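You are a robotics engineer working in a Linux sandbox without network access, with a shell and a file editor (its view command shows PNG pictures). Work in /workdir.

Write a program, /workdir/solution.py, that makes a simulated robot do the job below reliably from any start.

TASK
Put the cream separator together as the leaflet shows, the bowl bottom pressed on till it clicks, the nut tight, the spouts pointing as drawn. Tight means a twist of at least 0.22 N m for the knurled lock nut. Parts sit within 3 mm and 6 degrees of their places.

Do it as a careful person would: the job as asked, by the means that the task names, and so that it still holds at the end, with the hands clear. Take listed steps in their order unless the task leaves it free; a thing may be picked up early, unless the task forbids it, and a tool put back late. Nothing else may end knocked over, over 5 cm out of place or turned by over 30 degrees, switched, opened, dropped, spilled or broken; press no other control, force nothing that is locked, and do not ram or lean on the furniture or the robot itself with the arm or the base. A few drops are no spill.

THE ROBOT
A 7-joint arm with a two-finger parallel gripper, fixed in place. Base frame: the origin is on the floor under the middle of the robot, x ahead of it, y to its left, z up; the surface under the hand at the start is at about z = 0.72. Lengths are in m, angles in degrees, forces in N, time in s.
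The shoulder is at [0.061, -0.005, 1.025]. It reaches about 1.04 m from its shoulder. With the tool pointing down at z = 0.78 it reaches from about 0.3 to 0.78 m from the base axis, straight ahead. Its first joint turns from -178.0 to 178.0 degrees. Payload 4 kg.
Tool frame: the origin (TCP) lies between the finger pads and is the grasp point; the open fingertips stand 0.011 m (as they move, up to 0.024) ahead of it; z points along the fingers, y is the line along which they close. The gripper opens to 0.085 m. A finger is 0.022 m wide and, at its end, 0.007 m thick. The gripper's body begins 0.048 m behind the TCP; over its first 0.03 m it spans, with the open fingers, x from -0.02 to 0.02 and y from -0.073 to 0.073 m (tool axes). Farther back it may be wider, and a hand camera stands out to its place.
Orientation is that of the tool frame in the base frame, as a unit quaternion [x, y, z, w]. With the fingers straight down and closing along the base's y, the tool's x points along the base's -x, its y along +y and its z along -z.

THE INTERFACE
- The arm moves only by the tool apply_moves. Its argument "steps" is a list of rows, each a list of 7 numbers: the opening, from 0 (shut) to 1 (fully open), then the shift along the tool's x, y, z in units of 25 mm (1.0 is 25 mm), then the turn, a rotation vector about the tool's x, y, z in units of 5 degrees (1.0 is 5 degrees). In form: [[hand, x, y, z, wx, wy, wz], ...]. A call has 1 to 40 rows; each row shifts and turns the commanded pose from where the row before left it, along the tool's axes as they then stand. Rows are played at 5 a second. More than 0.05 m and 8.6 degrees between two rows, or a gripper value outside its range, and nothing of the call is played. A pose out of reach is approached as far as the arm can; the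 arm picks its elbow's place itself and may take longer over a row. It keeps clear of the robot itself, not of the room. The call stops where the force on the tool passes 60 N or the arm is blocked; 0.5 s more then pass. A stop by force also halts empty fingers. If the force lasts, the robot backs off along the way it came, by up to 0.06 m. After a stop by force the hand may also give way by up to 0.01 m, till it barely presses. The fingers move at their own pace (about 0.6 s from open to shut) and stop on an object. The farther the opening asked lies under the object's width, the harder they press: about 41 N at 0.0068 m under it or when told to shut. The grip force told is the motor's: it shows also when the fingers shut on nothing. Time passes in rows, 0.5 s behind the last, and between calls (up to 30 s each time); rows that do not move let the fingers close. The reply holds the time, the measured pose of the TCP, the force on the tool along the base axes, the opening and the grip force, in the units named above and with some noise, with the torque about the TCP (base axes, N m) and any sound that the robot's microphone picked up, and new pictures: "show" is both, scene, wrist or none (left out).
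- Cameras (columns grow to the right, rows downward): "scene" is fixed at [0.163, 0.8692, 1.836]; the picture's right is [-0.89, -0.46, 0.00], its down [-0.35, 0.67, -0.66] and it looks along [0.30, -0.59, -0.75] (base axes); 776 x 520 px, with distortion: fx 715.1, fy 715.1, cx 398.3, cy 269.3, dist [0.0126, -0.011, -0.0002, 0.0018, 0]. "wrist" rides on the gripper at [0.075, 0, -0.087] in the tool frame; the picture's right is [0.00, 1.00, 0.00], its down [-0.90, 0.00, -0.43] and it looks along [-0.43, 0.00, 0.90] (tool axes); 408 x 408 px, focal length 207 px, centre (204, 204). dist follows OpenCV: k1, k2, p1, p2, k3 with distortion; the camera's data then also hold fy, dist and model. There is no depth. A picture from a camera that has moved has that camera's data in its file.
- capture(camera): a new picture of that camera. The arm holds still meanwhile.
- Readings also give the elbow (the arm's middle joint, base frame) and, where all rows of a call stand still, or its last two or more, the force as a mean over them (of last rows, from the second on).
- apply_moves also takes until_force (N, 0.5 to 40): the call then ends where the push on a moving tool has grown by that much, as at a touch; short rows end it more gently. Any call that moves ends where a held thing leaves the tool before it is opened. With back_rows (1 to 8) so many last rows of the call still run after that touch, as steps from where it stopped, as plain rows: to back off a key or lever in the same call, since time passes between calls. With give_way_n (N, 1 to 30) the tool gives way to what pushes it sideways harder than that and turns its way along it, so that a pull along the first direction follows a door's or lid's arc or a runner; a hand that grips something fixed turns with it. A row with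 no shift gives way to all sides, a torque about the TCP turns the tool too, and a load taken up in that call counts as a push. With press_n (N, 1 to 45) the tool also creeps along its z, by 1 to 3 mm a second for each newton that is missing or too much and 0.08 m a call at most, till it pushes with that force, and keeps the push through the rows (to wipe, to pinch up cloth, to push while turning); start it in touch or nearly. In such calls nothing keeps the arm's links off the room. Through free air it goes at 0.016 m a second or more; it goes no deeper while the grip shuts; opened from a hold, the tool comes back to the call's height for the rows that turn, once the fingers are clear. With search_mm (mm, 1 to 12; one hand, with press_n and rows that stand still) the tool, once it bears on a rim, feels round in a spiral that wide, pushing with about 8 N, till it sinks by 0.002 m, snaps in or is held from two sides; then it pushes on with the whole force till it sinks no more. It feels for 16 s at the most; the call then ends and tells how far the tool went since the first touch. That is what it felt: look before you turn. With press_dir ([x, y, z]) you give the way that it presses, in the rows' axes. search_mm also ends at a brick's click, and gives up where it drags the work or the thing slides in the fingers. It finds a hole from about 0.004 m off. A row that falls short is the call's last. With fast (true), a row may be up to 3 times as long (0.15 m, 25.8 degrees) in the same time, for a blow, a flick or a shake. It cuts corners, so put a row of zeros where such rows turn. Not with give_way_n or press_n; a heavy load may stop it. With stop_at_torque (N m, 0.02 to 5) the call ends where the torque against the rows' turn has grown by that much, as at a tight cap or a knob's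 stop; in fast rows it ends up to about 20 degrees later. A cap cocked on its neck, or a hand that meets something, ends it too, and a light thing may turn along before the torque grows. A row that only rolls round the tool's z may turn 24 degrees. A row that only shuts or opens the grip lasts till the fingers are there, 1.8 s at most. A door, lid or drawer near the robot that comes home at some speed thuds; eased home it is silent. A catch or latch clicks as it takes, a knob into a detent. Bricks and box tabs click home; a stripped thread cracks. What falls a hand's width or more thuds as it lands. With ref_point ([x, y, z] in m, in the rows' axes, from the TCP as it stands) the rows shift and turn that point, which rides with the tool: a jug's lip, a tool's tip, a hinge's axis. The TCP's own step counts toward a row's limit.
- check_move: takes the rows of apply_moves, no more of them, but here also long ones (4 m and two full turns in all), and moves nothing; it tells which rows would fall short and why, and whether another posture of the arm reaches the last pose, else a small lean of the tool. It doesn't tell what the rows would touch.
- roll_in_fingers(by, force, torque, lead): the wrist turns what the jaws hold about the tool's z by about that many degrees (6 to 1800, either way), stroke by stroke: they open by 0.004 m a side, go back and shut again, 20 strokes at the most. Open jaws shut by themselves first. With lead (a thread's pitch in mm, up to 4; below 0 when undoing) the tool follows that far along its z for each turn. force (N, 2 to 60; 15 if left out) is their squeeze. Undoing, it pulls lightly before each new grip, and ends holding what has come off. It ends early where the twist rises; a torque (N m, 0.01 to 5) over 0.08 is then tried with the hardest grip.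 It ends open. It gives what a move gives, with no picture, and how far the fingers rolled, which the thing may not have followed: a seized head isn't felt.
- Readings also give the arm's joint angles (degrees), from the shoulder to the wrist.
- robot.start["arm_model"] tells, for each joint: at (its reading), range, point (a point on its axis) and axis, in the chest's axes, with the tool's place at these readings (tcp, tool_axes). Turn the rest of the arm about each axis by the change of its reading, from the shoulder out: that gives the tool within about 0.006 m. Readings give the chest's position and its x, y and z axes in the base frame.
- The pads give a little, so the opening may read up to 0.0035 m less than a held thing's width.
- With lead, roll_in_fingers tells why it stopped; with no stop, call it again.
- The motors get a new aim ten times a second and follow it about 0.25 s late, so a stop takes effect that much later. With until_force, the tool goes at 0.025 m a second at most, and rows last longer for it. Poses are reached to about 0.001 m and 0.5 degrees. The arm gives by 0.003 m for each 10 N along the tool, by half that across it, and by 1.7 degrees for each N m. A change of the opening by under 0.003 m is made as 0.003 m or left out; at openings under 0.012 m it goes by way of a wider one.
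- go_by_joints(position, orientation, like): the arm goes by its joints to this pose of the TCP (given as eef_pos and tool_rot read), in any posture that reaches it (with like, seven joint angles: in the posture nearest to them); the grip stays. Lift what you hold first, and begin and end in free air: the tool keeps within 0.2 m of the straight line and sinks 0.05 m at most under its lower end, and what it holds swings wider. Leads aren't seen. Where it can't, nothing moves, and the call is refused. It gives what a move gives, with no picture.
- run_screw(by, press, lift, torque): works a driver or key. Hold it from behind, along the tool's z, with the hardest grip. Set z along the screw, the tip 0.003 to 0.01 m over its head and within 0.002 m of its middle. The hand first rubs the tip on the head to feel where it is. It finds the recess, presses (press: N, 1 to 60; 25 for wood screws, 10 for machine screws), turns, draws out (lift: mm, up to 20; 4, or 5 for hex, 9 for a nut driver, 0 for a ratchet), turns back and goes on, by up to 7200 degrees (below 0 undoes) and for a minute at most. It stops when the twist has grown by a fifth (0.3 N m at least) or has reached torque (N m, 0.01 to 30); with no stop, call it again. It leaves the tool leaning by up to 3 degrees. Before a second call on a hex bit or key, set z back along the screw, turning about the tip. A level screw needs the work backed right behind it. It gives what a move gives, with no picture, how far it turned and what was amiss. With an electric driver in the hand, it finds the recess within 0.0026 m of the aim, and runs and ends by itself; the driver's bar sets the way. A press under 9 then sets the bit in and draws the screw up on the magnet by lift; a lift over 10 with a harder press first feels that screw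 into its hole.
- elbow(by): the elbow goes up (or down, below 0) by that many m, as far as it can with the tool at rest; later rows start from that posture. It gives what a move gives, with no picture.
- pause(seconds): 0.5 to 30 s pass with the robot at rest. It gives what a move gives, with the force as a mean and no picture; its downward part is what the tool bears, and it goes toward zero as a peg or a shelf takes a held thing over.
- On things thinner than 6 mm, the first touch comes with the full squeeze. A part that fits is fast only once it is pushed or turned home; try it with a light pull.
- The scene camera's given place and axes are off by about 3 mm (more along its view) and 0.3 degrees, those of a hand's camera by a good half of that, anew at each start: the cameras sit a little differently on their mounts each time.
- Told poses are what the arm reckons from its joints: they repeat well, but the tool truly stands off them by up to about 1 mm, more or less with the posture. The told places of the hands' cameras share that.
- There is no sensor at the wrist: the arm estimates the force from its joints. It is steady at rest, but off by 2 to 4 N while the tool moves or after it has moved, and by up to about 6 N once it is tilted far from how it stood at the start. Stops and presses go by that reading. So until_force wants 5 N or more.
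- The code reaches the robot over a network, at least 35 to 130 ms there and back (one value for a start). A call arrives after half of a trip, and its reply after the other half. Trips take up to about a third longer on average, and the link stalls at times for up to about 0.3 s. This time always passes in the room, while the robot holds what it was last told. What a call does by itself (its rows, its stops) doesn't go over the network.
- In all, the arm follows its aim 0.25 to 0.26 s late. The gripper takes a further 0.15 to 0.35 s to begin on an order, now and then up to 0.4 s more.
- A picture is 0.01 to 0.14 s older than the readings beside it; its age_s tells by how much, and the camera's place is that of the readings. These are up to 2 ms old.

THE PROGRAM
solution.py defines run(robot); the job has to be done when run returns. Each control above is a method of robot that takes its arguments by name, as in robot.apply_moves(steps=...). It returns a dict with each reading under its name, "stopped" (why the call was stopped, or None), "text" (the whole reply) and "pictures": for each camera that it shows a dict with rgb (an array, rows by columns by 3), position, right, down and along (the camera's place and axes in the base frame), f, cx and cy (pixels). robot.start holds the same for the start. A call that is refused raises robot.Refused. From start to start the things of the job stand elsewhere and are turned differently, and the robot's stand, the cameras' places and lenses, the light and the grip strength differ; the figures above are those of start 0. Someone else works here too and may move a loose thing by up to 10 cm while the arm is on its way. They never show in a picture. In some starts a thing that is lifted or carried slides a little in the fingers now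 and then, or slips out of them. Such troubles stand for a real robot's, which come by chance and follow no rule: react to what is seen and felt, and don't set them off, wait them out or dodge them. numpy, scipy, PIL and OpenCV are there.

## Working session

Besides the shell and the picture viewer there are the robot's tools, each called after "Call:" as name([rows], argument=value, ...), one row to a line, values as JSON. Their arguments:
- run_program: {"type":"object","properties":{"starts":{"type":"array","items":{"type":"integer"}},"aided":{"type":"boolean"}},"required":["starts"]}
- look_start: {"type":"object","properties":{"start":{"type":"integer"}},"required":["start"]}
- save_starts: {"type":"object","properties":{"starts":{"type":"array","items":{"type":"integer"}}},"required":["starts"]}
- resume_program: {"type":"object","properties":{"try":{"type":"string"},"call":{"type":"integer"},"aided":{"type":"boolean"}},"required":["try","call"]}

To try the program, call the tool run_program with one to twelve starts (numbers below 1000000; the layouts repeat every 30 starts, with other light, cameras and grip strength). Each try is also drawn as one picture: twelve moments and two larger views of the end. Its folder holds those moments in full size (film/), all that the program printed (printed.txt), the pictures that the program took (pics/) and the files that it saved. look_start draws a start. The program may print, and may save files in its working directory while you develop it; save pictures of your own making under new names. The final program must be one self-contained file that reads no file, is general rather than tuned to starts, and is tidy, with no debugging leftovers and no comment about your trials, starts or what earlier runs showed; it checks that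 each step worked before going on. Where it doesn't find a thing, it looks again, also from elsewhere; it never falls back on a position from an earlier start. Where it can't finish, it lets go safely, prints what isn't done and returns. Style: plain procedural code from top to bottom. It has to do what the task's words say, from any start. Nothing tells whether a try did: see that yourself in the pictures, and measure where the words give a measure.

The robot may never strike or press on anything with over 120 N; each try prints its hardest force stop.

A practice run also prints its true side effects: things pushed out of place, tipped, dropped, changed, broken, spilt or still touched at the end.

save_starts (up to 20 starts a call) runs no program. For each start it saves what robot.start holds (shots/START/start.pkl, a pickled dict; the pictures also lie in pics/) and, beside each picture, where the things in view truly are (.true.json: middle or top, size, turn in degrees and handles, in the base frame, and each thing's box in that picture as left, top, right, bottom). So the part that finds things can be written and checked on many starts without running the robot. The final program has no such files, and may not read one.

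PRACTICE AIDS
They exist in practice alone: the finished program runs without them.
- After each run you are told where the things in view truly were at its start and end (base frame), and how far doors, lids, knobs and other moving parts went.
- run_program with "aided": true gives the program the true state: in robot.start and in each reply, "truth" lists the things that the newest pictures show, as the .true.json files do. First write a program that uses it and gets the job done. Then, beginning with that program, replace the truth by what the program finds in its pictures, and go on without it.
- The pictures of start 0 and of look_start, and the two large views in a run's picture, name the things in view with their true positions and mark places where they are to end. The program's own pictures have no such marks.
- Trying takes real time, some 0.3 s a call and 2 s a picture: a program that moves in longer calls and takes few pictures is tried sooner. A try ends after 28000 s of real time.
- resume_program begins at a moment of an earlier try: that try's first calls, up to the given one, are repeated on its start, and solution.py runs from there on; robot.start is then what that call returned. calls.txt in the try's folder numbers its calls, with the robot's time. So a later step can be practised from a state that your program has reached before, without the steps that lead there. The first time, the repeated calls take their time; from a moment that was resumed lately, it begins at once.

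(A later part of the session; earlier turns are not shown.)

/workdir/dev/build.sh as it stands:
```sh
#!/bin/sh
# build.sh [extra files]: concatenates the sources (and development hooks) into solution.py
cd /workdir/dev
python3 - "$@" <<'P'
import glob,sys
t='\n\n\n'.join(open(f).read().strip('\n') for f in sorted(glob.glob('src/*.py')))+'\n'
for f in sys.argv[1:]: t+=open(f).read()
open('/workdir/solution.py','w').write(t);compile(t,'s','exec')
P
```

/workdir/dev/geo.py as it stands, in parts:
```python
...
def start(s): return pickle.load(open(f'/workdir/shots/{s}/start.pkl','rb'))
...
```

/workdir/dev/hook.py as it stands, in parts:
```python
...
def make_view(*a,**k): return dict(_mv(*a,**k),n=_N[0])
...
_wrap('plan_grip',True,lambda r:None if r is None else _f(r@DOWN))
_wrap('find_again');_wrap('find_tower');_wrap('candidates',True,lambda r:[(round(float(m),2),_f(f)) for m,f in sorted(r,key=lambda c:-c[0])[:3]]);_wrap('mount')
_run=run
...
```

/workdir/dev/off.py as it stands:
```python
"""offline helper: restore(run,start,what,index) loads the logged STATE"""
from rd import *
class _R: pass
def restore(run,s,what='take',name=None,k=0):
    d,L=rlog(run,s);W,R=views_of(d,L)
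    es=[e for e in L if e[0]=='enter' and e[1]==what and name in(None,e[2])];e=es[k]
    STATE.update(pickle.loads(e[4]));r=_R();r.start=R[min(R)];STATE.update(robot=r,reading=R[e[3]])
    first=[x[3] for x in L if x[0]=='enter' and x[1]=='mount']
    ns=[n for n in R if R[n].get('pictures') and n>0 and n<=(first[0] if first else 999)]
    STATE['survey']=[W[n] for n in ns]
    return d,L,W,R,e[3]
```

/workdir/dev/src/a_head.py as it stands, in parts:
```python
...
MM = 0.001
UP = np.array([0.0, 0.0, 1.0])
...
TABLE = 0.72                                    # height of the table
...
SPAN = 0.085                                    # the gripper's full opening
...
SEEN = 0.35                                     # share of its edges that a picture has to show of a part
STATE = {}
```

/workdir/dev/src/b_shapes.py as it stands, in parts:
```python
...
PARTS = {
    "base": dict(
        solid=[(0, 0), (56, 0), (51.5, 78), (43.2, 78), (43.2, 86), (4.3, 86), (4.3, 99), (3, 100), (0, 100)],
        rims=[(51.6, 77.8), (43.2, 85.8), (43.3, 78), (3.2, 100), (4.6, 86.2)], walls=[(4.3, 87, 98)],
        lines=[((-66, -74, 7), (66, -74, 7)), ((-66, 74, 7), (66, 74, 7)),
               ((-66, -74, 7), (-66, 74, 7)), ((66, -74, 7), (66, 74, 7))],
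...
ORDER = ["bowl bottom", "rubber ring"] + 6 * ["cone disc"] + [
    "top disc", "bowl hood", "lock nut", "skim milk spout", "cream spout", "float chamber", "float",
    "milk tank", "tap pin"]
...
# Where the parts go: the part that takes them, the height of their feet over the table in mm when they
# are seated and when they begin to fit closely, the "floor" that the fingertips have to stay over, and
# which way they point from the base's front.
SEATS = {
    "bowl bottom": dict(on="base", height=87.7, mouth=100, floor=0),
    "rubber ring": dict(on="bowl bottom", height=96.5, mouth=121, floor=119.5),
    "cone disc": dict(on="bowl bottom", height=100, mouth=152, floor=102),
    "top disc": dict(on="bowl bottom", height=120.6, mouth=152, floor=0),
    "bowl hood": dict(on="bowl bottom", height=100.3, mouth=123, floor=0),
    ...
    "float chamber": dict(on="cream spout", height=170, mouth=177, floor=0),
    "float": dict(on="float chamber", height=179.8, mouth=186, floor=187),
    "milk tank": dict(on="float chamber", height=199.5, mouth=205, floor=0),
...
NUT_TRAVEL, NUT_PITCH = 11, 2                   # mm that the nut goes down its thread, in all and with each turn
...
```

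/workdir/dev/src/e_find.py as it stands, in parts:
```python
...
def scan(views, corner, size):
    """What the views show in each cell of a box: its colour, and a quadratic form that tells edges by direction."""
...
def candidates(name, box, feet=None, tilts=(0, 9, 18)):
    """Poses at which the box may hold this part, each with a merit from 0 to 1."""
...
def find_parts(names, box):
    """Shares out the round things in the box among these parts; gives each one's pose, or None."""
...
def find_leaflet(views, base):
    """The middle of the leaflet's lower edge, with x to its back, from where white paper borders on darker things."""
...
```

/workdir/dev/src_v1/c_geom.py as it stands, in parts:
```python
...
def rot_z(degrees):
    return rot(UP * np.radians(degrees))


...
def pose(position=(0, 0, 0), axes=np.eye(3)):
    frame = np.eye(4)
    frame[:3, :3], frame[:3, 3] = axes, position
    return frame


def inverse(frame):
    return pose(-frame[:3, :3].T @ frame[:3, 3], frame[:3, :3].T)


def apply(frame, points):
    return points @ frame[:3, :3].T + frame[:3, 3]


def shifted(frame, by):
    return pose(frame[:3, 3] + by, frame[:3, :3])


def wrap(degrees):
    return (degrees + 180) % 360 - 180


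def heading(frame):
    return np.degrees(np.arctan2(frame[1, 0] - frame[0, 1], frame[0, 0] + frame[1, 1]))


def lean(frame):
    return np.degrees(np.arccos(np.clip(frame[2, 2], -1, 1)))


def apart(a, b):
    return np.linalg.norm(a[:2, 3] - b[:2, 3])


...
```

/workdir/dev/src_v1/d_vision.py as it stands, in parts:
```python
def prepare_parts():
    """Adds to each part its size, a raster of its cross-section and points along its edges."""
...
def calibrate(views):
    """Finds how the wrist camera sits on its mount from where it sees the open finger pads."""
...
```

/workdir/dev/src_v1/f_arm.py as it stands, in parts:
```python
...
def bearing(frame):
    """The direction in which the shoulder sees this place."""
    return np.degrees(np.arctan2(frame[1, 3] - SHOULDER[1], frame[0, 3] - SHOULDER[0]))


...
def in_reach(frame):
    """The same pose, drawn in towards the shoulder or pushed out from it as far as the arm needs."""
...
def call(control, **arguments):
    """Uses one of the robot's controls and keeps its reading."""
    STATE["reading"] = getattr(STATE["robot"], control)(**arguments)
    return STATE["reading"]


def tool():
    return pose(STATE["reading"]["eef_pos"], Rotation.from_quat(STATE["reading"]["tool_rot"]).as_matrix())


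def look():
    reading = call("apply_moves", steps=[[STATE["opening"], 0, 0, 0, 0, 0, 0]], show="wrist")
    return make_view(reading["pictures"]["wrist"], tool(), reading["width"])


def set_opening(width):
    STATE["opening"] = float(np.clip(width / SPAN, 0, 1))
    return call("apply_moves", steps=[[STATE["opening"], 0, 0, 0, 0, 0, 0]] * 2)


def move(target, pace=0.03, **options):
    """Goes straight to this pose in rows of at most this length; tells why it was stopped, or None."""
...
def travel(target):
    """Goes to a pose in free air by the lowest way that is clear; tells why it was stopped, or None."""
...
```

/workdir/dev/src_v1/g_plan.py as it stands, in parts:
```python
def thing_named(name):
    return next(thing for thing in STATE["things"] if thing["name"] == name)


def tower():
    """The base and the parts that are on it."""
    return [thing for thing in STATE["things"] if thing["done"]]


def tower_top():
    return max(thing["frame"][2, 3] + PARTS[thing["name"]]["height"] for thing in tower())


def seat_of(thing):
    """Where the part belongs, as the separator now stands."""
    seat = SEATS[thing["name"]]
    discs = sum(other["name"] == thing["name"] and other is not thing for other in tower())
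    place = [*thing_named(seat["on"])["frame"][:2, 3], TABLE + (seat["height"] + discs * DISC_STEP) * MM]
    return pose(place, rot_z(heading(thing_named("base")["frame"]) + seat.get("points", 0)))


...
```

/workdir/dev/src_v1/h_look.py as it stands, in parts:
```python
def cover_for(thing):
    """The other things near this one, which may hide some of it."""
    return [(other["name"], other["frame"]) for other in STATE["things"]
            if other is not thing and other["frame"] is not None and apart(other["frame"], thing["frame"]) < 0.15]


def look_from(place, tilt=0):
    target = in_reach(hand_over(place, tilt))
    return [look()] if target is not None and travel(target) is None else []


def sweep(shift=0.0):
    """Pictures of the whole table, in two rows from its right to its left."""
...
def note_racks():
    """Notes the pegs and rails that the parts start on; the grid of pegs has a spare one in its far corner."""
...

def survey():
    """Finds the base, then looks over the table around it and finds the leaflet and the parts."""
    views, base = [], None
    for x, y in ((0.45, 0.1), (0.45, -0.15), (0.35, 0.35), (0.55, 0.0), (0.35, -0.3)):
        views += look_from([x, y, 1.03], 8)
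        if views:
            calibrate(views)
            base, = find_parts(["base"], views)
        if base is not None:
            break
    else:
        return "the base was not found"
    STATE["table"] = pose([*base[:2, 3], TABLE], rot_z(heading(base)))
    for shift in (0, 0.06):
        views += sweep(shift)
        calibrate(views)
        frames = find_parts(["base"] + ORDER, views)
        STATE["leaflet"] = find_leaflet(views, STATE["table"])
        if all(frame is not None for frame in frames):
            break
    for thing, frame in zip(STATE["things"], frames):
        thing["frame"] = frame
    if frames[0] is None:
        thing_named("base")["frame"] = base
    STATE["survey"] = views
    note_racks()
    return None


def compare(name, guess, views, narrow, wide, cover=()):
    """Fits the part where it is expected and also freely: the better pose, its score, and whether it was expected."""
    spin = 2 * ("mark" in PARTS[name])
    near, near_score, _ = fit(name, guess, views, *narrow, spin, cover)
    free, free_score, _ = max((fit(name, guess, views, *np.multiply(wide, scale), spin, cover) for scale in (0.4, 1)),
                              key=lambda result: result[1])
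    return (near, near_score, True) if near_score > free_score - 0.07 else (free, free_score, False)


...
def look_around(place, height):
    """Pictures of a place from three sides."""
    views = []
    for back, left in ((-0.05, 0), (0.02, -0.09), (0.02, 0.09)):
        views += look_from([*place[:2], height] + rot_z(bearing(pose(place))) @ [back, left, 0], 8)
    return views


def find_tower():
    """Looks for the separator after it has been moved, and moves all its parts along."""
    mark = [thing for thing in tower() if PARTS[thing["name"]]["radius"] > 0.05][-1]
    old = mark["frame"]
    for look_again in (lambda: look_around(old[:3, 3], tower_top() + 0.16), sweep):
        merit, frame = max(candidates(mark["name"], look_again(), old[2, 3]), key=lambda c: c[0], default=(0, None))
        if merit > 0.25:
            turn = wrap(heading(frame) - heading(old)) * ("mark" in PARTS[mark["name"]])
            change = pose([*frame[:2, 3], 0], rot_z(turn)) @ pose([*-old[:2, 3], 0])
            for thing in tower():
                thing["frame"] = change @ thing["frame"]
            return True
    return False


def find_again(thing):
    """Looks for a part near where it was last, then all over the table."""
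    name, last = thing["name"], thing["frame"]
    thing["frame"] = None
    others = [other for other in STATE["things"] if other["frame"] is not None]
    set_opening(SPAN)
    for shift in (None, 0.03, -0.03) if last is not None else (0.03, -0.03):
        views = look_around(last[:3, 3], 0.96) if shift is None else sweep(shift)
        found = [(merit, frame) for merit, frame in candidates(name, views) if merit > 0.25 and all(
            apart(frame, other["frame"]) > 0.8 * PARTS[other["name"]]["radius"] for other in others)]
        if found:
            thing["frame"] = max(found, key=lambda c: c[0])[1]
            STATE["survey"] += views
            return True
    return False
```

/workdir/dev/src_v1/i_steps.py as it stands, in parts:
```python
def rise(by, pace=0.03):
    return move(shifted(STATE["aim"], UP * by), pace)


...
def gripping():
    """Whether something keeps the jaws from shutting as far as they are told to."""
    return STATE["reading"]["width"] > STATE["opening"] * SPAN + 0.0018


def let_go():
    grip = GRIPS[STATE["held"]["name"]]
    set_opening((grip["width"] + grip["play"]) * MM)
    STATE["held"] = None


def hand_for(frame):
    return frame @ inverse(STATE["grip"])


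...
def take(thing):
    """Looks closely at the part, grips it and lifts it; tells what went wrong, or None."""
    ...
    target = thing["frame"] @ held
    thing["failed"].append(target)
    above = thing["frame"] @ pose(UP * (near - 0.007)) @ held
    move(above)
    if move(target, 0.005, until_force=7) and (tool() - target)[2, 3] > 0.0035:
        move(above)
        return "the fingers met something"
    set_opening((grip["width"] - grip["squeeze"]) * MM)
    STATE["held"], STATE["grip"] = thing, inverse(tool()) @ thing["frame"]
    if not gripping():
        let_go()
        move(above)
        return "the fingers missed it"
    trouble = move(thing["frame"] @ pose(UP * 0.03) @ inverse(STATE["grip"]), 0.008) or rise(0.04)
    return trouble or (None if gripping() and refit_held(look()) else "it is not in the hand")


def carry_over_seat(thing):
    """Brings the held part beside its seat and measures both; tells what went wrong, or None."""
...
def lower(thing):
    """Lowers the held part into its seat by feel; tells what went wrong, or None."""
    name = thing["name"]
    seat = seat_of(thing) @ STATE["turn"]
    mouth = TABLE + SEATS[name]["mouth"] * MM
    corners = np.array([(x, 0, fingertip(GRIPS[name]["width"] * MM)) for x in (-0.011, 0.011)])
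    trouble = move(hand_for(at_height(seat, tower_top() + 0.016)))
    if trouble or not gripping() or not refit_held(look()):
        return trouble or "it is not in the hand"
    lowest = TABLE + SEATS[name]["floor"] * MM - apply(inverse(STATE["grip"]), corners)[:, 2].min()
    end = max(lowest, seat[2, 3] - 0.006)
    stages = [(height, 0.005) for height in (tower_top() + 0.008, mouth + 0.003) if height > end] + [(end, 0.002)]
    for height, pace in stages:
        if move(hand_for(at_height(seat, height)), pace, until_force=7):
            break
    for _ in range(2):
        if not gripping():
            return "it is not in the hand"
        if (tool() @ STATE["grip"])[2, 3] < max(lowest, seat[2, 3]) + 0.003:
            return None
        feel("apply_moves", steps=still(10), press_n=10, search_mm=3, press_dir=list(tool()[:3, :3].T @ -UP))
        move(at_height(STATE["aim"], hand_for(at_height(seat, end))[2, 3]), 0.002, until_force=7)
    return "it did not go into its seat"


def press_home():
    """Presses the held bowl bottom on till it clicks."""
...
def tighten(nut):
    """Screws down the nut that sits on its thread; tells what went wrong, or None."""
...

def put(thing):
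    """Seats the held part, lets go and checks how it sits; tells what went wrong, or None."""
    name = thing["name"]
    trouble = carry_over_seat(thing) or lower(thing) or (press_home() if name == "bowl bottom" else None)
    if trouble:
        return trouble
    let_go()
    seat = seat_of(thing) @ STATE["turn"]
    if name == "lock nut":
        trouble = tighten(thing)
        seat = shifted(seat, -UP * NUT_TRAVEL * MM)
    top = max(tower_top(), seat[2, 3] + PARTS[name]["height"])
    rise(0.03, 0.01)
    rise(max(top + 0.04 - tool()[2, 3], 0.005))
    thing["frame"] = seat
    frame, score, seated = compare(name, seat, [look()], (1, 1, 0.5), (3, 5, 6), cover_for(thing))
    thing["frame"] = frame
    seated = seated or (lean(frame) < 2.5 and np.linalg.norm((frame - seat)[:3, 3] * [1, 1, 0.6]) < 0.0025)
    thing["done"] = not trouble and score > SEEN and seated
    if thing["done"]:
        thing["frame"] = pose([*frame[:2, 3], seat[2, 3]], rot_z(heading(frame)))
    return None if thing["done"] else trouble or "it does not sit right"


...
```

```bash
cd /workdir/dev; python3 - <<'P'
import re
def sub(f,a,b,n=1):
    t=open('src/'+f).read();assert t.count(a)>=1,(f,a);open('src/'+f,'w').write(t.replace(a,b) if n==0 else t.replace(a,b,n))
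# seats: floor relative
t=open('src/b_shapes.py').read()
t=t.replace(', floor=0','').replace('floor=119.5','floor=23').replace('floor=102','floor=2').replace('floor=187','floor=7.2')
t=t.replace('''# are seated and when they begin to fit closely, the "floor" that the fingertips have to stay over, and
# which way they point from the base's front.''','''# are seated and when they begin to fit closely, how far over the seat the fingertips have to stay
# ("floor"), and which way they point from the base's front.''')
open('src/b_shapes.py','w').write(t)
sub('f_arm.py','''    """Uses one of the robot's controls and keeps its reading."""
    STATE["reading"] = getattr(STATE["robot"], control)(**arguments)
    return STATE["reading"]''','''    """Uses one of the robot's controls and keeps its reading; a refusal counts as a stop."""
    try:
        STATE["reading"] = getattr(STATE["robot"], control)(**arguments)
    except STATE["robot"].Refused as refusal:
        STATE["reading"] = dict(STATE["reading"], stopped=f"refused: {refusal}", heard=None)
    return STATE["reading"]''')
t=open('src/h_look.py').read()
a=t.index('def survey():');b=t.index('def compare(')
t=t[:a]+'''def scan_table(views):
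    return scan(views, STATE["table"] @ pose([-0.36, -0.63, 0]), (0.63, 1.26, 0.12))


def scan_around(views, place, low, high):
    return scan(views, pose([place[0] - 0.16, place[1] - 0.16, low]), (0.32, 0.32, high - low))


def best_of(found, least):
    merit, frame = max(found, key=lambda candidate: candidate[0], default=(0, None))
    return frame if merit > least else None


def survey():
    """Finds the base, then looks over the table around it and finds the leaflet and the parts."""
    views, base = [], None
    for x, y in ((0.45, 0.1), (0.45, -0.15), (0.35, 0.35), (0.55, 0.0), (0.35, -0.3)):
        views += look_from([x, y, 1.03], 8)
        if views:
            calibrate(views)
            box = scan(views, pose([0.25, -0.45, TABLE]), (0.6, 0.95, 0.1))
            base = best_of(candidates("base", box, tilts=(0,)), SEEN)
        if base is not None:
            break
    else:
        return "the base was not found"
    STATE["table"] = pose([*base[:2, 3], TABLE], rot_z(heading(base)))
    scene = make_view(STATE["robot"].start["pictures"]["scene"])
    STATE["leaflet"] = find_leaflet(views + [scene], STATE["table"])
    for shift in (0, 0.06):
        views += sweep(shift)
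        calibrate(views)
        frames = find_parts(["base"] + ORDER, scan_table(views))
        STATE["leaflet"] = find_leaflet(views + [scene], STATE["table"])
        if all(frame is not None for frame in frames):
            break
    for thing, frame in zip(STATE["things"], frames):
        thing["frame"] = frame
    if frames[0] is None:
        thing_named("base")["frame"] = base
    STATE["survey"] = views
    note_racks()
    return None


'''+t[b:]
a=t.index('def find_tower():')
t=t[:a]+'''def find_tower():
    """Looks for the separator after it has been moved, and moves all its parts along."""
    mark = [thing for thing in tower() if PARTS[thing["name"]]["radius"] > 0.05][-1]
    name, old = mark["name"], mark["frame"]
    views = []
    for height in (0.16, 0.24):
        views += look_around(old[:3, 3], tower_top() + height)
        box = scan_around(views, old[:3, 3], old[2, 3], old[2, 3] + PARTS[name]["height"] + 0.01)
        frame = best_of(candidates(name, box, (old[2, 3], old[2, 3]), (0,)), 0.25)
        if frame is not None:
            turn = wrap(heading(frame) - heading(old)) * ("mark" in PARTS[name])
            change = pose([*frame[:2, 3], 0], rot_z(turn)) @ pose([*-old[:2, 3], 0])
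            for thing in tower():
                thing["frame"] = change @ thing["frame"]
            return True
    return False


def unclaimed(found):
    """Those candidates that are not where another thing is known to be."""
    others = [other for other in STATE["things"] if other["frame"] is not None]
    return [(merit, frame) for merit, frame in found
            if all(apart(frame, other["frame"]) > 0.8 * PARTS[other["name"]]["radius"] for other in others)]


def find_again(thing):
    """Looks for a part near where it was last, then all over the table; it may lie askew on other things."""
    name, last = thing["name"], thing["frame"]
    thing["frame"] = None
    set_opening(SPAN)
    for shift in (None, 0.03, -0.03) if last is not None else (0.03, -0.03):
        views = look_around(last[:3, 3], 0.96) if shift is None else sweep(shift)
        box = scan_around(views, last[:3, 3], TABLE, TABLE + 0.14) if shift is None else scan_table(views)
        found = unclaimed(candidates(name, box, (TABLE, TABLE + 0.036), (0, 9, 18, 27, 36)))
        thing["frame"] = best_of(found, 0.3)
        if thing["frame"] is not None:
            STATE["survey"] += views
            return True
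    return False


def sits_right(thing, views):
    """Whether the views show the part in its seat; notes where they show it."""
    name = thing["name"]
    seat = thing["frame"] = shifted(seat_of(thing), -UP * NUT_TRAVEL * MM * (name == "lock nut"))
    frame, score, expected = compare(name, seat, views, (1, 1, 0.5), (3, 5, 6), cover_for(thing))
    aslant = lean(frame) * PARTS[name]["radius"] > 0.13 or abs(wrap(heading(frame) - heading(seat))) > 4
    seated = score > SEEN and (expected or not aslant and apart(frame, seat) < 0.0028 and (frame - seat)[2, 3] < 0.003)
    thing["frame"] = pose([*frame[:2, 3], seat[2, 3]], rot_z(heading(frame))) if seated else frame
    return seated
'''
open('src/h_look.py','w').write(t)
P
cat > /tmp/new_steps.py <<'P'
def put(thing):
    """Seats the held part, lets go and checks how it sits; tells what went wrong, or None."""
    name = thing["name"]
    trouble = carry_over_seat(thing) or lower(thing) or (press_home() if name == "bowl bottom" else None)
    if trouble:
        return trouble
    let_go()
    trouble = tighten(thing) if name == "lock nut" else None
    seat = seat_of(thing)
    top = max(tower_top(), seat[2, 3] + PARTS[name]["height"])
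    rise(0.03, 0.01)
    rise(max(top + 0.04 - tool()[2, 3], 0.005))
    seated = sits_right(thing, [look()]) or sits_right(thing, look_around(seat[:3, 3], top + 0.06))
    thing["done"] = seated and not trouble
    return None if thing["done"] else trouble or "it does not sit right"


def put_back(thing):
    """Sets the held part down where it was taken from."""
    place = hand_for(thing["origin"])
    if travel(in_reach(shifted(place, UP * 0.07))) is None:
        move(place, 0.005, until_force=7)
        thing["frame"] = tool() @ STATE["grip"]
        let_go()
        rise(0.07, 0.01)


def mount(thing):
    """Takes the part and seats it, starting over after a mishap; tells why it could not, or None."""
    trouble = None if thing["frame"] is not None else "it was not found"
    for attempt in range(8):
        if trouble and STATE["held"] is None and not find_again(thing):
            return "it was not found"
        trouble = (take(thing) if STATE["held"] is None else None) or put(thing)
        if trouble is None:
            return None
        print(f"{thing['name']}: {trouble}")
        if STATE["held"] and not gripping():
            thing["frame"] = tool() @ STATE["grip"]
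            let_go()
        rise(0.03, 0.01)
        if STATE["held"] and attempt % 2:
            rise(max(tower_top() + 0.02 - (tool() @ STATE["grip"])[2, 3], 0.005), 0.01)
            put_back(thing)
    return trouble


def run(robot):
    prepare_parts()
    STATE.update(robot=robot, reading=robot.start, mount=np.eye(4), leaflet=None, held=None, opening=1.0, racks=[],
                 things=[dict(name=name, frame=None, done=name == "base", failed=[]) for name in ["base"] + ORDER])
    STATE["aim"] = tool()
    trouble = survey()
    for thing in STATE["things"][1:]:
        trouble = trouble or mount(thing)
    if trouble:
        print("Not done:", trouble, [thing["name"] for thing in STATE["things"] if not thing["done"]])
    else:
        travel(in_reach(shifted(tool(), rot_z(bearing(tool())) @ [-0.15, 0, 0.04])))
P
python3 - <<'P'
t=open('/workdir/dev/src/i_steps.py').read()
t=t[:t.index('def put(thing):')]+open('/tmp/new_steps.py').read()
t=t.replace('''    lowest = TABLE + SEATS[name]["floor"] * MM - apply(''','''    lowest = seat[2, 3] + SEATS[name].get("floor", -100) * MM - apply(''')
t=t.replace('''    STATE["held"], STATE["grip"] = thing, inverse(tool()) @ thing["frame"]
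''','''    STATE["held"], STATE["grip"], thing["origin"] = thing, inverse(tool()) @ thing["frame"], thing["frame"]
''')
open('/workdir/dev/src/i_steps.py','w').write(t)
P
sed -i "s/_wrap('find_again');/_wrap('find_again');_wrap('sits_right');_wrap('put_back');_wrap('find_leaflet',True,_f);_wrap('scan',True,lambda r:r['rgb'].shape);/" hook.py
cat > t16.py <<'P'
from off import *
import time
for a in sys.argv[1:]:
    run,s=a.split(':');d,L,W,R,n=restore(int(run),s,'mount');vs=STATE['survey'][:1];t=time.time()
    calibrate(vs)
    box = scan(vs, pose([0.25, -0.45, TABLE]), (0.6, 0.95, 0.1));c=candidates("base", box, tilts=(0,))
    sc=make_view(dict(R[0]['pictures']['scene'],rgb=np.array(Image.open(d+'/pics/000_scene.png').convert('RGB'))))
    print(a,[(round(m,2),fmt(f)) for m,f in c],fmt(STATE['table']),round(time.time()-t),fmt(find_leaflet(vs+[sc],STATE['table'])),fmt(find_leaflet(STATE['survey']+[sc],STATE['table'])))
P
python3 t16.py 18:0 18:1 18:2 18:3 & python3 t16.py 18:4 18:6 18:7 18:8; wait
```

```text
18:0 [] (579.2,-28.5,720.0) l0.0 h-177.4 5 (754.1,157.6,720.0) l0.0 h-6.4 (754.1,157.6,720.0) l0.0 h-6.1
18:1 [(np.float64(0.57), '(629.8,-35.7,722.3) l0.6 h180.0')] (629.8,-35.7,720.0) l0.0 h180.0 4 (839.5,230.6,720.0) l0.0 h-2.2 (836.1,229.4,720.0) l0.0 h0.3
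18:2 [(np.float64(0.47), '(531.8,14.3,720.7) l0.3 h-179.8')] (531.8,14.4,720.0) l0.0 h-179.8 3 (724.4,288.5,720.0) l0.0 h-15.0 (723.8,288.9,720.0) l0.0 h-15.1
18:3 [(np.float64(0.59), '(529.8,64.3,721.1) l0.4 h-179.9'), (np.float64(0.27), '(529.2,76.2,722.5) l4.0 h180.0')] (529.8,64.3,720.0) l0.0 h-179.9 5 (742.1,330.6,720.0) l0.0 h-7.7 (740.9,330.5,720.0) l0.0 h-7.1
18:4 [(np.float64(0.61), '(629.5,114.4,721.0) l0.3 h-179.9')] (629.5,114.4,720.0) l0.0 h-179.9 5 (834.7,341.8,720.0) l0.0 h9.7 (836.0,342.7,720.0) l0.0 h10.0
18:6 [] (530.7,14.8,720.0) l0.0 h-179.8 4 (742.9,268.8,720.0) l0.0 h1.5 (741.2,268.9,720.0) l0.0 h2.4
18:7 [(np.float64(0.57), '(580.4,115.4,721.8) l0.6 h-179.9')] (580.3,115.4,720.0) l0.0 h-179.9 2 (801.8,373.2,720.0) l0.0 h-4.0 (798.2,377.3,720.0) l0.0 h-5.9
18:8 [(np.float64(0.67), '(528.0,64.2,721.8) l0.4 h-179.7')] (528.0,64.3,720.0) l0.0 h-179.7 4 (728.8,312.5,720.0) l0.0 h-4.8 (722.3,312.4,720.0) l0.0 h-2.1
```

```bash
cd /workdir/dev; python3 - <<'P'
t=open('src/h_look.py').read()
t=t.replace('''    if frames[0] is None:
        thing_named("base")["frame"] = base
''','''    base = thing_named("base")["frame"] = base if frames[0] is None else frames[0]
    STATE["table"] = pose([*base[:2, 3], TABLE], rot_z(heading(base)))
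''')
open('src/h_look.py','w').write(t)
P
./build.sh hook.py; python3 -m pyflakes ../solution.py 2>&1 | head
```

```text
python3.13: No module named pyflakes
```

Call:
run_program(starts=[0,1,2,5,8,9,10,13], aided=true)

```text
start 0: the program ran to its end; ended at 869 s after 450 calls; force stops 0; side effects: none; picture: runs/019_start0/film.png
truly, at the start (base frame, m): separator base middle [0.58, -0.085, 0.77], turned -90.0 degrees; rubber ring middle [0.429, 0.169, 0.737], turned -89.0 degrees; cone disc middle [0.427, 0.25, 0.743], turned -89.0 degrees; cone disc middle [0.511, 0.09, 0.743], turned -89.0 degrees; cone disc middle [0.51, 0.171, 0.743], turned -89.0 degrees; cone disc middle [0.508, 0.252, 0.743], turned -89.0 degrees; cone disc middle [0.593, 0.091, 0.743], turned -89.0 degrees; cone disc middle [0.592, 0.172, 0.743], turned -89.0 degrees; top disc middle [0.574, 0.395, 0.731], turned 178.0 degrees; bowl hood middle [0.674, 0.093, 0.75], turned -89.0 degrees; skim milk spout middle [0.491, -0.276, 0.765], turned -85.0 degrees; cream spout middle [0.5, -0.507, 0.741], turned 175.0 degrees; float chamber middle [0.664, -0.261, 0.744], turned -85.0 degrees; float middle [0.667, 0.304, 0.735], turned 106.0 degrees; milk tank middle [0.713, -0.496, 0.766], turned -173.0 degrees; tap pin middle [0.466, 0.322, 0.776], turned -89.0 degrees
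truly, at the end (base frame, m): separator base middle [0.58, -0.085, 0.77], turned -90.0 degrees; skim milk spout middle [0.58, -0.051, 0.836], turned -180.0 degrees; cream spout middle [0.547, -0.085, 0.882], turned -90.0 degrees; float chamber middle [0.581, -0.085, 0.907], turned -63.0 degrees; milk tank middle [0.582, -0.086, 0.959], turned -149.0 degrees; tap pin middle [0.581, -0.086, 0.974], turned -143.0 degrees

start 1: the program ran to its end; ended at 894 s after 476 calls; force stops 0; side effects: none; picture: runs/019_start1/film.png
truly, at the start (base frame, m): separator base middle [0.63, -0.035, 0.77], turned -90.0 degrees; rubber ring middle [0.471, 0.233, 0.737], turned -91.0 degrees; cone disc middle [0.473, 0.314, 0.743], turned -91.0 degrees; cone disc middle [0.551, 0.151, 0.743], turned -91.0 degrees; cone disc middle [0.552, 0.232, 0.743], turned -91.0 degrees; cone disc middle [0.554, 0.313, 0.743], turned -91.0 degrees; cone disc middle [0.633, 0.15, 0.743], turned -91.0 degrees; cone disc middle [0.634, 0.231, 0.743], turned -91.0 degrees; top disc middle [0.519, 0.04, 0.731], turned 82.0 degrees; bowl hood middle [0.714, 0.149, 0.75], turned -91.0 degrees; skim milk spout middle [0.514, -0.271, 0.765], turned -78.0 degrees; cream spout middle [0.516, -0.427, 0.741], turned -168.0 degrees; float chamber middle [0.684, -0.235, 0.744], turned -78.0 degrees; float middle [0.764, 0.391, 0.734], turned 84.0 degrees; milk tank middle [0.754, -0.477, 0.767], turned 123.0 degrees; tap pin middle [0.514, 0.385, 0.776], turned -91.0 degrees
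truly, at the end (base frame, m): separator base middle [0.63, -0.035, 0.77], turned -90.0 degrees; skim milk spout middle [0.624, -0.003, 0.836], turned -172.0 degrees; cream spout middle [0.596, -0.035, 0.882], turned -91.0 degrees; float chamber middle [0.629, -0.037, 0.907], turned -66.0 degrees; milk tank middle [0.63, -0.037, 0.959], turned 154.0 degrees; tap pin middle [0.63, -0.037, 0.974], turned -139.0 degrees
cream spout: it is not where it was

start 2: the program ran to its end; ended at 834 s after 448 calls; force stops 0; side effects: none; picture: runs/019_start2/film.png
truly, at the start (base frame, m): separator base middle [0.53, 0.015, 0.77], turned -90.0 degrees; rubber ring middle [0.378, 0.278, 0.737], turned -90.0 degrees; cone disc middle [0.378, 0.359, 0.743], turned -90.0 degrees; cone disc middle [0.459, 0.197, 0.743], turned -90.0 degrees; cone disc middle [0.459, 0.278, 0.743], turned -90.0 degrees; cone disc middle [0.459, 0.359, 0.743], turned -90.0 degrees; cone disc middle [0.541, 0.197, 0.743], turned -90.0 degrees; cone disc middle [0.541, 0.278, 0.743], turned -90.0 degrees; top disc middle [0.481, 0.513, 0.731], turned -150.0 degrees; bowl hood middle [0.622, 0.197, 0.75], turned -90.0 degrees; skim milk spout middle [0.438, -0.195, 0.765], turned -87.0 degrees; cream spout middle [0.408, -0.394, 0.741], turned 99.0 degrees; float chamber middle [0.611, -0.186, 0.744], turned -87.0 degrees; float middle [0.376, 0.529, 0.728], turned 55.0 degrees; milk tank middle [0.659, -0.39, 0.768], turned 108.0 degrees; tap pin middle [0.418, 0.43, 0.776], turned -90.0 degrees
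truly, at the end (base frame, m): separator base middle [0.53, 0.015, 0.77], turned -90.0 degrees; skim milk spout middle [0.53, 0.047, 0.836], turned -179.0 degrees; cream spout middle [0.497, 0.014, 0.882], turned -90.0 degrees; float chamber middle [0.531, 0.014, 0.907], turned -70.0 degrees; milk tank middle [0.531, 0.014, 0.959], turned 137.0 degrees; tap pin middle [0.531, 0.014, 0.974], turned -132.0 degrees

start 5: the program ran to its end; ended at 863 s after 445 calls; force stops 0; side effects: none; picture: runs/019_start5/film.png
truly, at the start (base frame, m): separator base middle [0.58, -0.035, 0.77], turned -90.0 degrees; rubber ring middle [0.428, 0.228, 0.737], turned -90.0 degrees; cone disc middle [0.428, 0.309, 0.743], turned -90.0 degrees; cone disc middle [0.509, 0.147, 0.743], turned -90.0 degrees; cone disc middle [0.509, 0.228, 0.743], turned -90.0 degrees; cone disc middle [0.509, 0.309, 0.743], turned -90.0 degrees; cone disc middle [0.591, 0.147, 0.743], turned -90.0 degrees; cone disc middle [0.591, 0.228, 0.743], turned -90.0 degrees; top disc middle [0.57, 0.393, 0.738], turned 161.0 degrees; bowl hood middle [0.672, 0.147, 0.75], turned -90.0 degrees; skim milk spout middle [0.473, -0.258, 0.765], turned -82.0 degrees; cream spout middle [0.417, -0.489, 0.741], turned -9.0 degrees; float chamber middle [0.781, -0.152, 0.737], turned 1.0 degrees; float middle [0.709, 0.373, 0.735], turned 122.0 degrees; milk tank middle [0.612, -0.438, 0.768], turned -6.0 degrees; tap pin middle [0.468, 0.38, 0.776], turned -90.0 degrees
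truly, at the end (base frame, m): separator base middle [0.58, -0.035, 0.77], turned -90.0 degrees; skim milk spout middle [0.579, -0.002, 0.836], turned -179.0 degrees; cream spout middle [0.545, -0.036, 0.882], turned -90.0 degrees; float chamber middle [0.579, -0.035, 0.907], turned 27.0 degrees; milk tank middle [0.58, -0.035, 0.959], turned 20.0 degrees; tap pin middle [0.579, -0.034, 0.974], turned -138.0 degrees

start 8: the program ran to its end; ended at 1020 s after 542 calls; force stops 0; side effects: none; picture: runs/019_start8/film.png
truly, at the start (base frame, m): separator base middle [0.53, 0.065, 0.77], turned -90.0 degrees; rubber ring middle [0.383, 0.331, 0.737], turned -88.0 degrees; cone disc middle [0.38, 0.412, 0.743], turned -88.0 degrees; cone disc middle [0.467, 0.254, 0.743], turned -88.0 degrees; cone disc middle [0.464, 0.335, 0.743], turned -88.0 degrees; cone disc middle [0.461, 0.416, 0.743], turned -88.0 degrees; cone disc middle [0.549, 0.257, 0.743], turned -88.0 degrees; cone disc middle [0.546, 0.338, 0.743], turned -88.0 degrees; top disc middle [0.66, 0.453, 0.738], turned -130.0 degrees; bowl hood middle [0.37, 0.05, 0.743], turned 22.0 degrees; skim milk spout middle [0.445, -0.121, 0.765], turned -89.0 degrees; cream spout middle [0.418, -0.274, 0.741], turned -179.0 degrees; float chamber middle [0.618, -0.117, 0.744], turned -89.0 degrees; float middle [0.495, 0.519, 0.735], turned 89.0 degrees; milk tank middle [0.628, -0.311, 0.768], turned -171.0 degrees; tap pin middle [0.417, 0.485, 0.776], turned -88.0 degrees
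truly, at the end (base frame, m): separator base middle [0.53, 0.065, 0.77], turned -90.0 degrees; skim milk spout middle [0.529, 0.098, 0.836], turned -179.0 degrees; cream spout middle [0.496, 0.065, 0.882], turned -90.0 degrees; float chamber middle [0.531, 0.064, 0.907], turned -6.0 degrees; milk tank middle [0.531, 0.064, 0.959], turned -129.0 degrees; tap pin middle [0.531, 0.064, 0.974], turned -139.0 degrees
bowl bottom: it is not in the hand
bowl bottom: it is not in the hand
top disc: the held thing left the tool; the commanded pose is now the measured one
float chamber: stopped in row 2: the held thing left the tool; the commanded pose is now the measured one

start 9: the program ran to its end; ended at 990 s after 508 calls; force stops 0; side effects: none; picture: runs/019_start9/film.png
truly, at the start (base frame, m): separator base middle [0.58, 0.115, 0.77], turned -90.0 degrees; rubber ring middle [0.428, 0.378, 0.737], turned -90.0 degrees; cone disc middle [0.428, 0.459, 0.743], turned -90.0 degrees; cone disc middle [0.509, 0.297, 0.743], turned -90.0 degrees; cone disc middle [0.509, 0.378, 0.743], turned -90.0 degrees; cone disc middle [0.509, 0.459, 0.743], turned -90.0 degrees; cone disc middle [0.591, 0.297, 0.743], turned -90.0 degrees; cone disc middle [0.591, 0.378, 0.743], turned -90.0 degrees; top disc middle [0.702, 0.524, 0.738], turned 55.0 degrees; bowl hood middle [0.672, 0.297, 0.75], turned -90.0 degrees; skim milk spout middle [0.493, -0.083, 0.765], turned -95.0 degrees; cream spout middle [0.424, -0.258, 0.741], turned 51.0 degrees; float chamber middle [0.666, -0.098, 0.744], turned -95.0 degrees; float middle [0.497, 0.617, 0.728], turned -95.0 degrees; milk tank middle [0.675, -0.351, 0.766], turned -60.0 degrees; tap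 pin middle [0.468, 0.53, 0.776], turned -90.0 degrees
truly, at the end (base frame, m): separator base middle [0.597, 0.109, 0.77], turned -100.0 degrees; bowl hood middle [0.597, 0.109, 0.843], turned -117.0 degrees; skim milk spout middle [0.606, 0.14, 0.836], turned 164.0 degrees; cream spout middle [0.422, 0.027, 0.736], turned 23.0 degrees; float chamber middle [0.572, -0.124, 0.744], turned 59.0 degrees; milk tank middle [0.455, -0.243, 0.768], turned 43.0 degrees; tap pin middle [0.616, 0.224, 0.73], turned -107.0 degrees; bowl bottom middle [0.597, 0.109, 0.842], turned 141.0 degrees; knurled lock nut middle [0.597, 0.109, 0.872], turned -31.0 degrees; grey draining board middle [0.555, -0.183, 0.723], turned -95.0 degrees
skim milk spout: it is not where it was
tap pin: the held thing left the tool; the commanded pose is now the measured one
Not done: it was not found ['tap pin']

start 10: the program ran to its end; ended at 1036 s after 544 calls; force stops 0; side effects: none; picture: runs/019_start10/film.png
truly, at the start (base frame, m): separator base middle [0.63, -0.035, 0.77], turned -90.0 degrees; rubber ring middle [0.476, 0.23, 0.737], turned -82.0 degrees; cone disc middle [0.465, 0.31, 0.743], turned -82.0 degrees; cone disc middle [0.568, 0.161, 0.743], turned -82.0 degrees; cone disc middle [0.556, 0.241, 0.743], turned -82.0 degrees; cone disc middle [0.545, 0.322, 0.743], turned -82.0 degrees; cone disc middle [0.649, 0.173, 0.743], turned -82.0 degrees; cone disc middle [0.638, 0.253, 0.743], turned -82.0 degrees; top disc middle [0.425, 0.19, 0.735], turned 144.0 degrees; bowl hood middle [0.729, 0.184, 0.75], turned -82.0 degrees; skim milk spout middle [0.452, -0.145, 0.758], turned -10.0 degrees; cream spout middle [0.551, -0.518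, 0.738], turned -20.0 degrees; float chamber middle [0.874, -0.125, 0.737], turned -167.0 degrees; float middle [0.605, 0.43, 0.735], turned 123.0 degrees; milk tank middle [0.746, -0.428, 0.768], turned -176.0 degrees; tap pin middle [0.495, 0.386, 0.776], turned -82.0 degrees
truly, at the end (base frame, m): separator base middle [0.63, -0.035, 0.77], turned -90.0 degrees; skim milk spout middle [0.631, -0.002, 0.836], turned -180.0 degrees; cream spout middle [0.598, -0.035, 0.882], turned -91.0 degrees; float chamber middle [0.632, -0.035, 0.907], turned -154.0 degrees; milk tank middle [0.632, -0.035, 0.959], turned -149.0 degrees; tap pin middle [0.632, -0.035, 0.974], turned -130.0 degrees
lock nut: there is no way to grip it
lock nut: there is no way to grip it
skim milk spout: the separator was not found
skim milk spout: the separator was not found

start 13: the program ran to its end; ended at 856 s after 464 calls; force stops 0; side effects: none; picture: runs/019_start13/film.png
truly, at the start (base frame, m): separator base middle [0.505, 0.315, 0.77], turned -45.0 degrees; rubber ring middle [0.216, 0.408, 0.737], turned -42.0 degrees; cone disc middle [0.156, 0.463, 0.743], turned -42.0 degrees; cone disc middle [0.33, 0.414, 0.743], turned -42.0 degrees; cone disc middle [0.27, 0.468, 0.743], turned -42.0 degrees; cone disc middle [0.21, 0.523, 0.743], turned -42.0 degrees; cone disc middle [0.385, 0.475, 0.743], turned -42.0 degrees; cone disc middle [0.325, 0.529, 0.743], turned -42.0 degrees; top disc middle [0.3, 0.685, 0.738], turned 177.0 degrees; bowl hood middle [0.44, 0.535, 0.75], turned -42.0 degrees; skim milk spout middle [0.58, 0.082, 0.765], turned -46.0 degrees; cream spout middle [0.661, -0.099, 0.741], turned -87.0 degrees;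 float chamber middle [0.706, 0.202, 0.744], turned -46.0 degrees; float middle [0.373, 0.611, 0.735], turned 132.0 degrees; milk tank middle [0.88, 0.05, 0.768], turned 172.0 degrees; tap pin middle [0.13, 0.54, 0.776], turned -42.0 degrees
truly, at the end (base frame, m): separator base middle [0.506, 0.315, 0.77], turned -45.0 degrees; skim milk spout middle [0.481, 0.336, 0.836], turned -131.0 degrees; cream spout middle [0.483, 0.29, 0.882], turned -44.0 degrees; float chamber middle [0.507, 0.313, 0.907], turned -26.0 degrees; milk tank middle [0.508, 0.312, 0.959], turned -151.0 degrees; tap pin middle [0.507, 0.311, 0.974], turned -97.0 degrees
```

View /workdir/runs/019_start9/film.png

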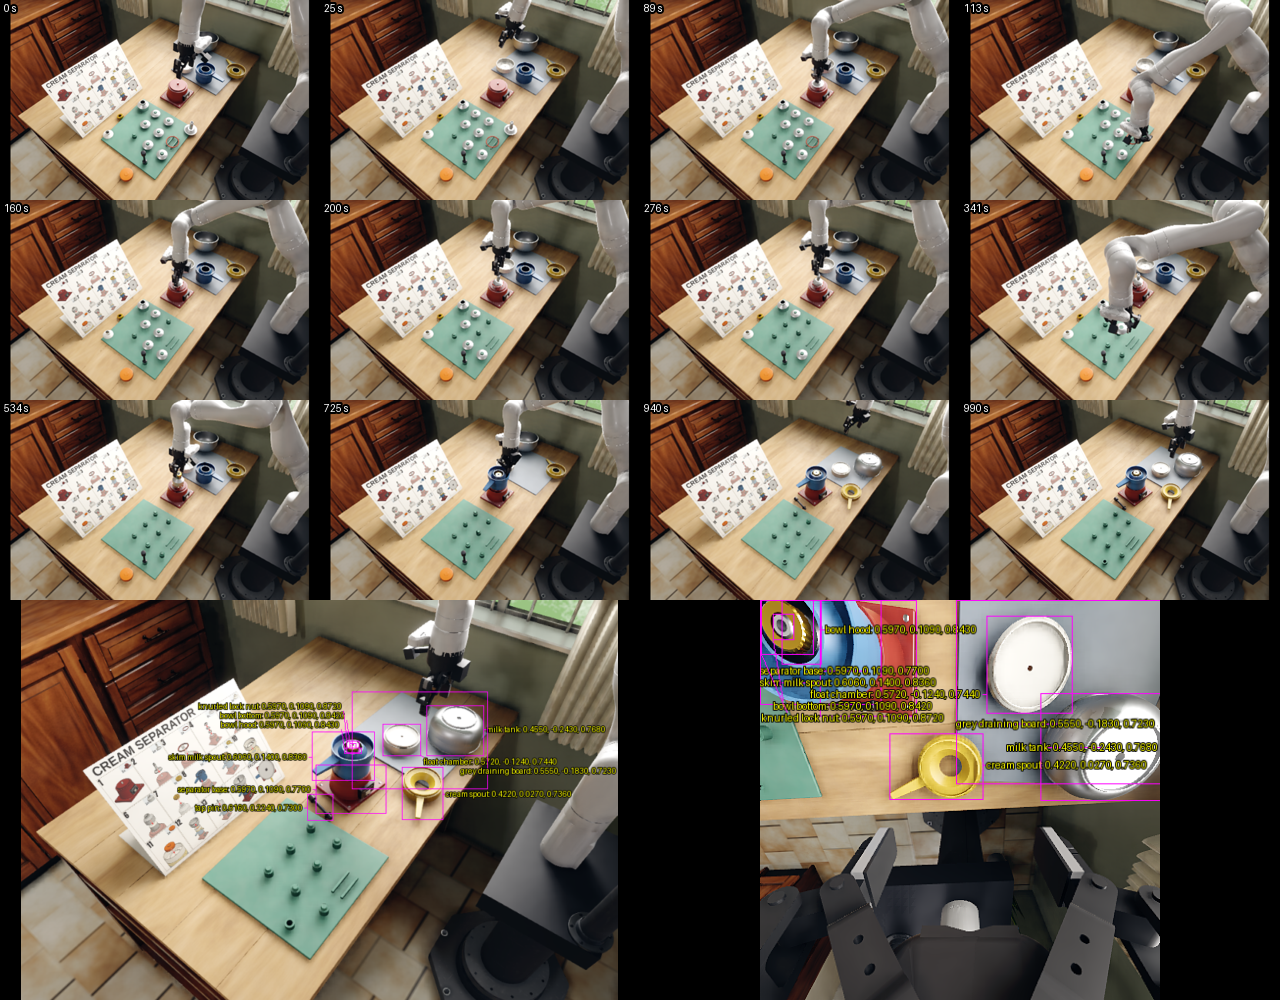

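```bash
cd /workdir/dev; python3 sm.py 19 9 | tail -12 | cut -c1-260; python3 rd.py 19 9 455 510 | grep -v "^    fit" | cut -c1-200 | tail -60
```

```text
   put skim milk spout -> None cp 351 ['(581.3,114.5,798.8) l0.2 q0.66', '(581.3,114.5,798.8) l0.2 q0.66'] ['347:stopped in row z884.8 F1']  T [([798, 875], [581, 115], 0)]
take cream spout -> None cpu 0.7 w4.3/38 q [0.7, 0.7, 0.7, 0.7, 0.64, 0.64, 0.67, 0.67, 0.57, 0.58, 0.58]  
   put cream spout -> None cpu 0. 376 ['(578.9,114.5,868.5) l0.6  q0.69', '(578.9,114.5,868.6) l0.5 h q0.70'] ['370:stopped in row z915.2 F1', '372:stopped in row z914.4 F2']  T [([868, 897], [578, 114], 0)]
take float chamber -> None cpu 0.4 w4.3/38 q [0.76, 0.76, 0.76, 0.76, 0.71, 0.7, 0.74, 0.73, 0.69, 0.7, 0.69]  
   put float chamber -> None cpu  401 ['(578.0,114.6,890.4) l0.1 h q0.70', '(578.0,114.6,890.3) l0.1 h q0.70'] ['397:stopped in row z929.1 F2']  T [([890, 925], [578, 115], 0)]
take float -> None cpu 0.4 w54.4/40 q [0.77, 0.7, 0.78, 0.7, 0.68, 0.66, 0.71, 0.69, 0.69, 0.76, 0.71]  
   put float -> None cpu 0.2 425 ['(577.0,114.5,901.2) l2.0 h q0.67', '(577.3,114.6,901.7) l2.8 h q0.67'] []  T [([900, 917], [576, 115], 0)]
take milk tank -> None cpu 0.2 w4.0/37 q [0.8, 0.47, 0.8, 0.47, 0.71, 0.27, 0.77, 0.4, 0.26, 0.59, 0.63]  
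   put milk tank -> None cpu 0.3 448 ['(576.7,116.0,918.8) l0.2 h q0.68', '(576.6,116.1,918.8) l0.1 h q0.68'] []  T [([918, 1000], [576, 116], 0)]
take tap pin -> None cpu 0.2 w20.0/35 q [0.6, 0.6, 0.6, 0.6, 0.69, 0.67, 0.64, 0.63, 0.6, 0.59, 0.57]  
   put tap pin -> the held thing  462 [] ['462:the held thing z1141.2 F1'] ['462:thud'] T []
42 66 91 117 148 179 209 233 257 280 312 351 376 401 425 448 462
455 apply t894 (468.5,529.8,854.2) l0.1 h50.3 F[-1, 3, 2] w32.8/0  
456 apply t896 (468.5,530.3,829.9) l0.1 h50.3 F[-1, 4, 2] w32.8/0 {'until_force': 7} 
457 apply t897 (468.5,530.3,830.4) l0.1 h50.3 F[-1, 4, 2] w20.0/34   mean force=[-0.77, 3.57, 2.24]
458 apply t898 (468.9,530.3,860.2) l0.1 h50.3 F[-2, 3, -2] w20.0/34  
459 apply t900 (468.6,530.6,900.0) l0.1 h50.3 F[-2, 2, 0] w20.0/35  
  # take tap pin -> None cpu 0.2
461 go_by t902 (408.5,450.8,1139.7) l0.1 h50.3 F[-2, 2, 1] w20.0/36  
462 go_by t904 (535.3,263.6,1141.2) l0.4 h31.8 F[1, -2, 1] w10.1/0  the held thing left the tool; the commanded pose is now the measured one heard=thud
  # put tap pin -> the held thing left the tool; the commanded pose is now the measured one cpu 0.1
463 apply t906 (531.2,272.8,1141.0) l0.2 h32.4 F[-2, 3, 0] w32.8/0   mean force=[-1.77, 2.46, 0.19]
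464 apply t907 (531.1,272.9,1170.4) l0.2 h32.4 F[0, 2, 1] w32.8/0  
465 apply t908 (535.1,263.9,1171.9) l0.1 h32.0 F[-2, 2, 1] w32.8/0  
466 apply t910 (535.4,263.8,1171.4) l0.2 h32.0 F[-1, 2, 1] w85.1/0   mean force=[-0.95, 2.32, 1.0]
467 go_by t914 (492.8,239.7,965.5) l8.4 h30.0 F[1, 4, 7] w85.1/1  
469 go_by t916 (595.9,210.0,985.3) l10.8 h21.1 F[-10, 22, 31] w85.1/1  
471 go_by t919 (508.5,351.0,959.9) l7.9 h38.3 F[0, 2, 1] w85.1/0  
  # scan  -> (46, 106, 106, 3) cpu 1.5
  # candidates  -> [] cpu 1.0
473 go_by t923 (400.4,274.7,990.2) l0.4 h39.3 F[0, 2, 1] w85.1/0  
475 go_by t927 (399.3,524.8,990.2) l0.3 h57.5 F[0, 2, 0] w85.1/0  
477 go_by t930 (569.2,506.7,990.5) l14.9 h45.3 F[-1, 1, 0] w85.1/0  
479 go_by t934 (590.0,245.1,990.0) l15.0 h25.2 F[-1, 3, 0] w85.1/0  
481 go_by t937 (591.0,24.8,989.9) l14.8 h3.5 F[-1, 2, -1] w85.1/0   heard=thud, thud
483 go_by t940 (571.7,-185.0,990.3) l15.1 h-19.2 F[-1, 3, 1] w85.1/0  
485 go_by t942 (400.6,-205.5,990.6) l0.5 h-30.5 F[-1, 4, 1] w85.1/0  
487 go_by t945 (400.8,35.4,989.8) l0.2 h6.9 F[-1, 2, 2] w85.1/0  
  # scan  -> (40, 210, 420, 3) cpu 12.1
  # candidates  -> [] cpu 5.3
489 go_by t965 (401.3,34.3,1020.3) l0.3 h6.8 F[-3, 3, -1] w85.1/0  
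490 go_by t966 (460.0,215.7,1019.9) l0.3 h29.0 F[-2, 3, 1] w85.1/0  
491 go_by t967 (460.8,215.2,989.8) l0.4 h29.0 F[-2, 2, 1] w85.1/0  
493 go_by t971 (460.0,465.3,989.3) l0.3 h49.5 F[-2, 1, 0] w85.1/0  
495 go_by t973 (630.3,444.9,989.7) l14.8 h38.3 F[-2, 2, 1] w85.1/0  
497 go_by t976 (650.0,185.5,989.7) l14.9 h17.9 F[0, 2, 0] w85.1/0  
499 go_by t978 (650.0,185.1,1020.2) l14.9 h17.9 F[-1, 2, -1] w85.1/0  
500 go_by t980 (650.5,-34.8,1020.1) l15.2 h-3.0 F[-2, 1, -1] w85.1/0  
501 go_by t981 (650.9,-34.5,989.9) l15.1 h-2.9 F[-3, 2, 1] w85.1/0  
503 go_by t984 (631.0,-244.5,989.7) l14.8 h-22.6 F[-2, 3, 0] w85.1/0  
505 go_by t986 (460.4,-265.4,990.2) l0.2 h-32.8 F[0, 2, 1] w85.1/0  
507 go_by t989 (460.6,-25.1,989.9) l0.4 h-2.9 F[0, 1, 0] w85.1/0  
  # scan  -> (40, 210, 420, 3) cpu 13.1
  # candidates  -> [(0.28, '(933.9,365.6,725.5)l35.5h180'), (0.28, '(916.4,372.2,749.9)l35.3h-180')] cpu 4.7
  # find_again tap pin -> False cpu 38.2
  # mount tap pin -> it was not found cpu 38.5
```

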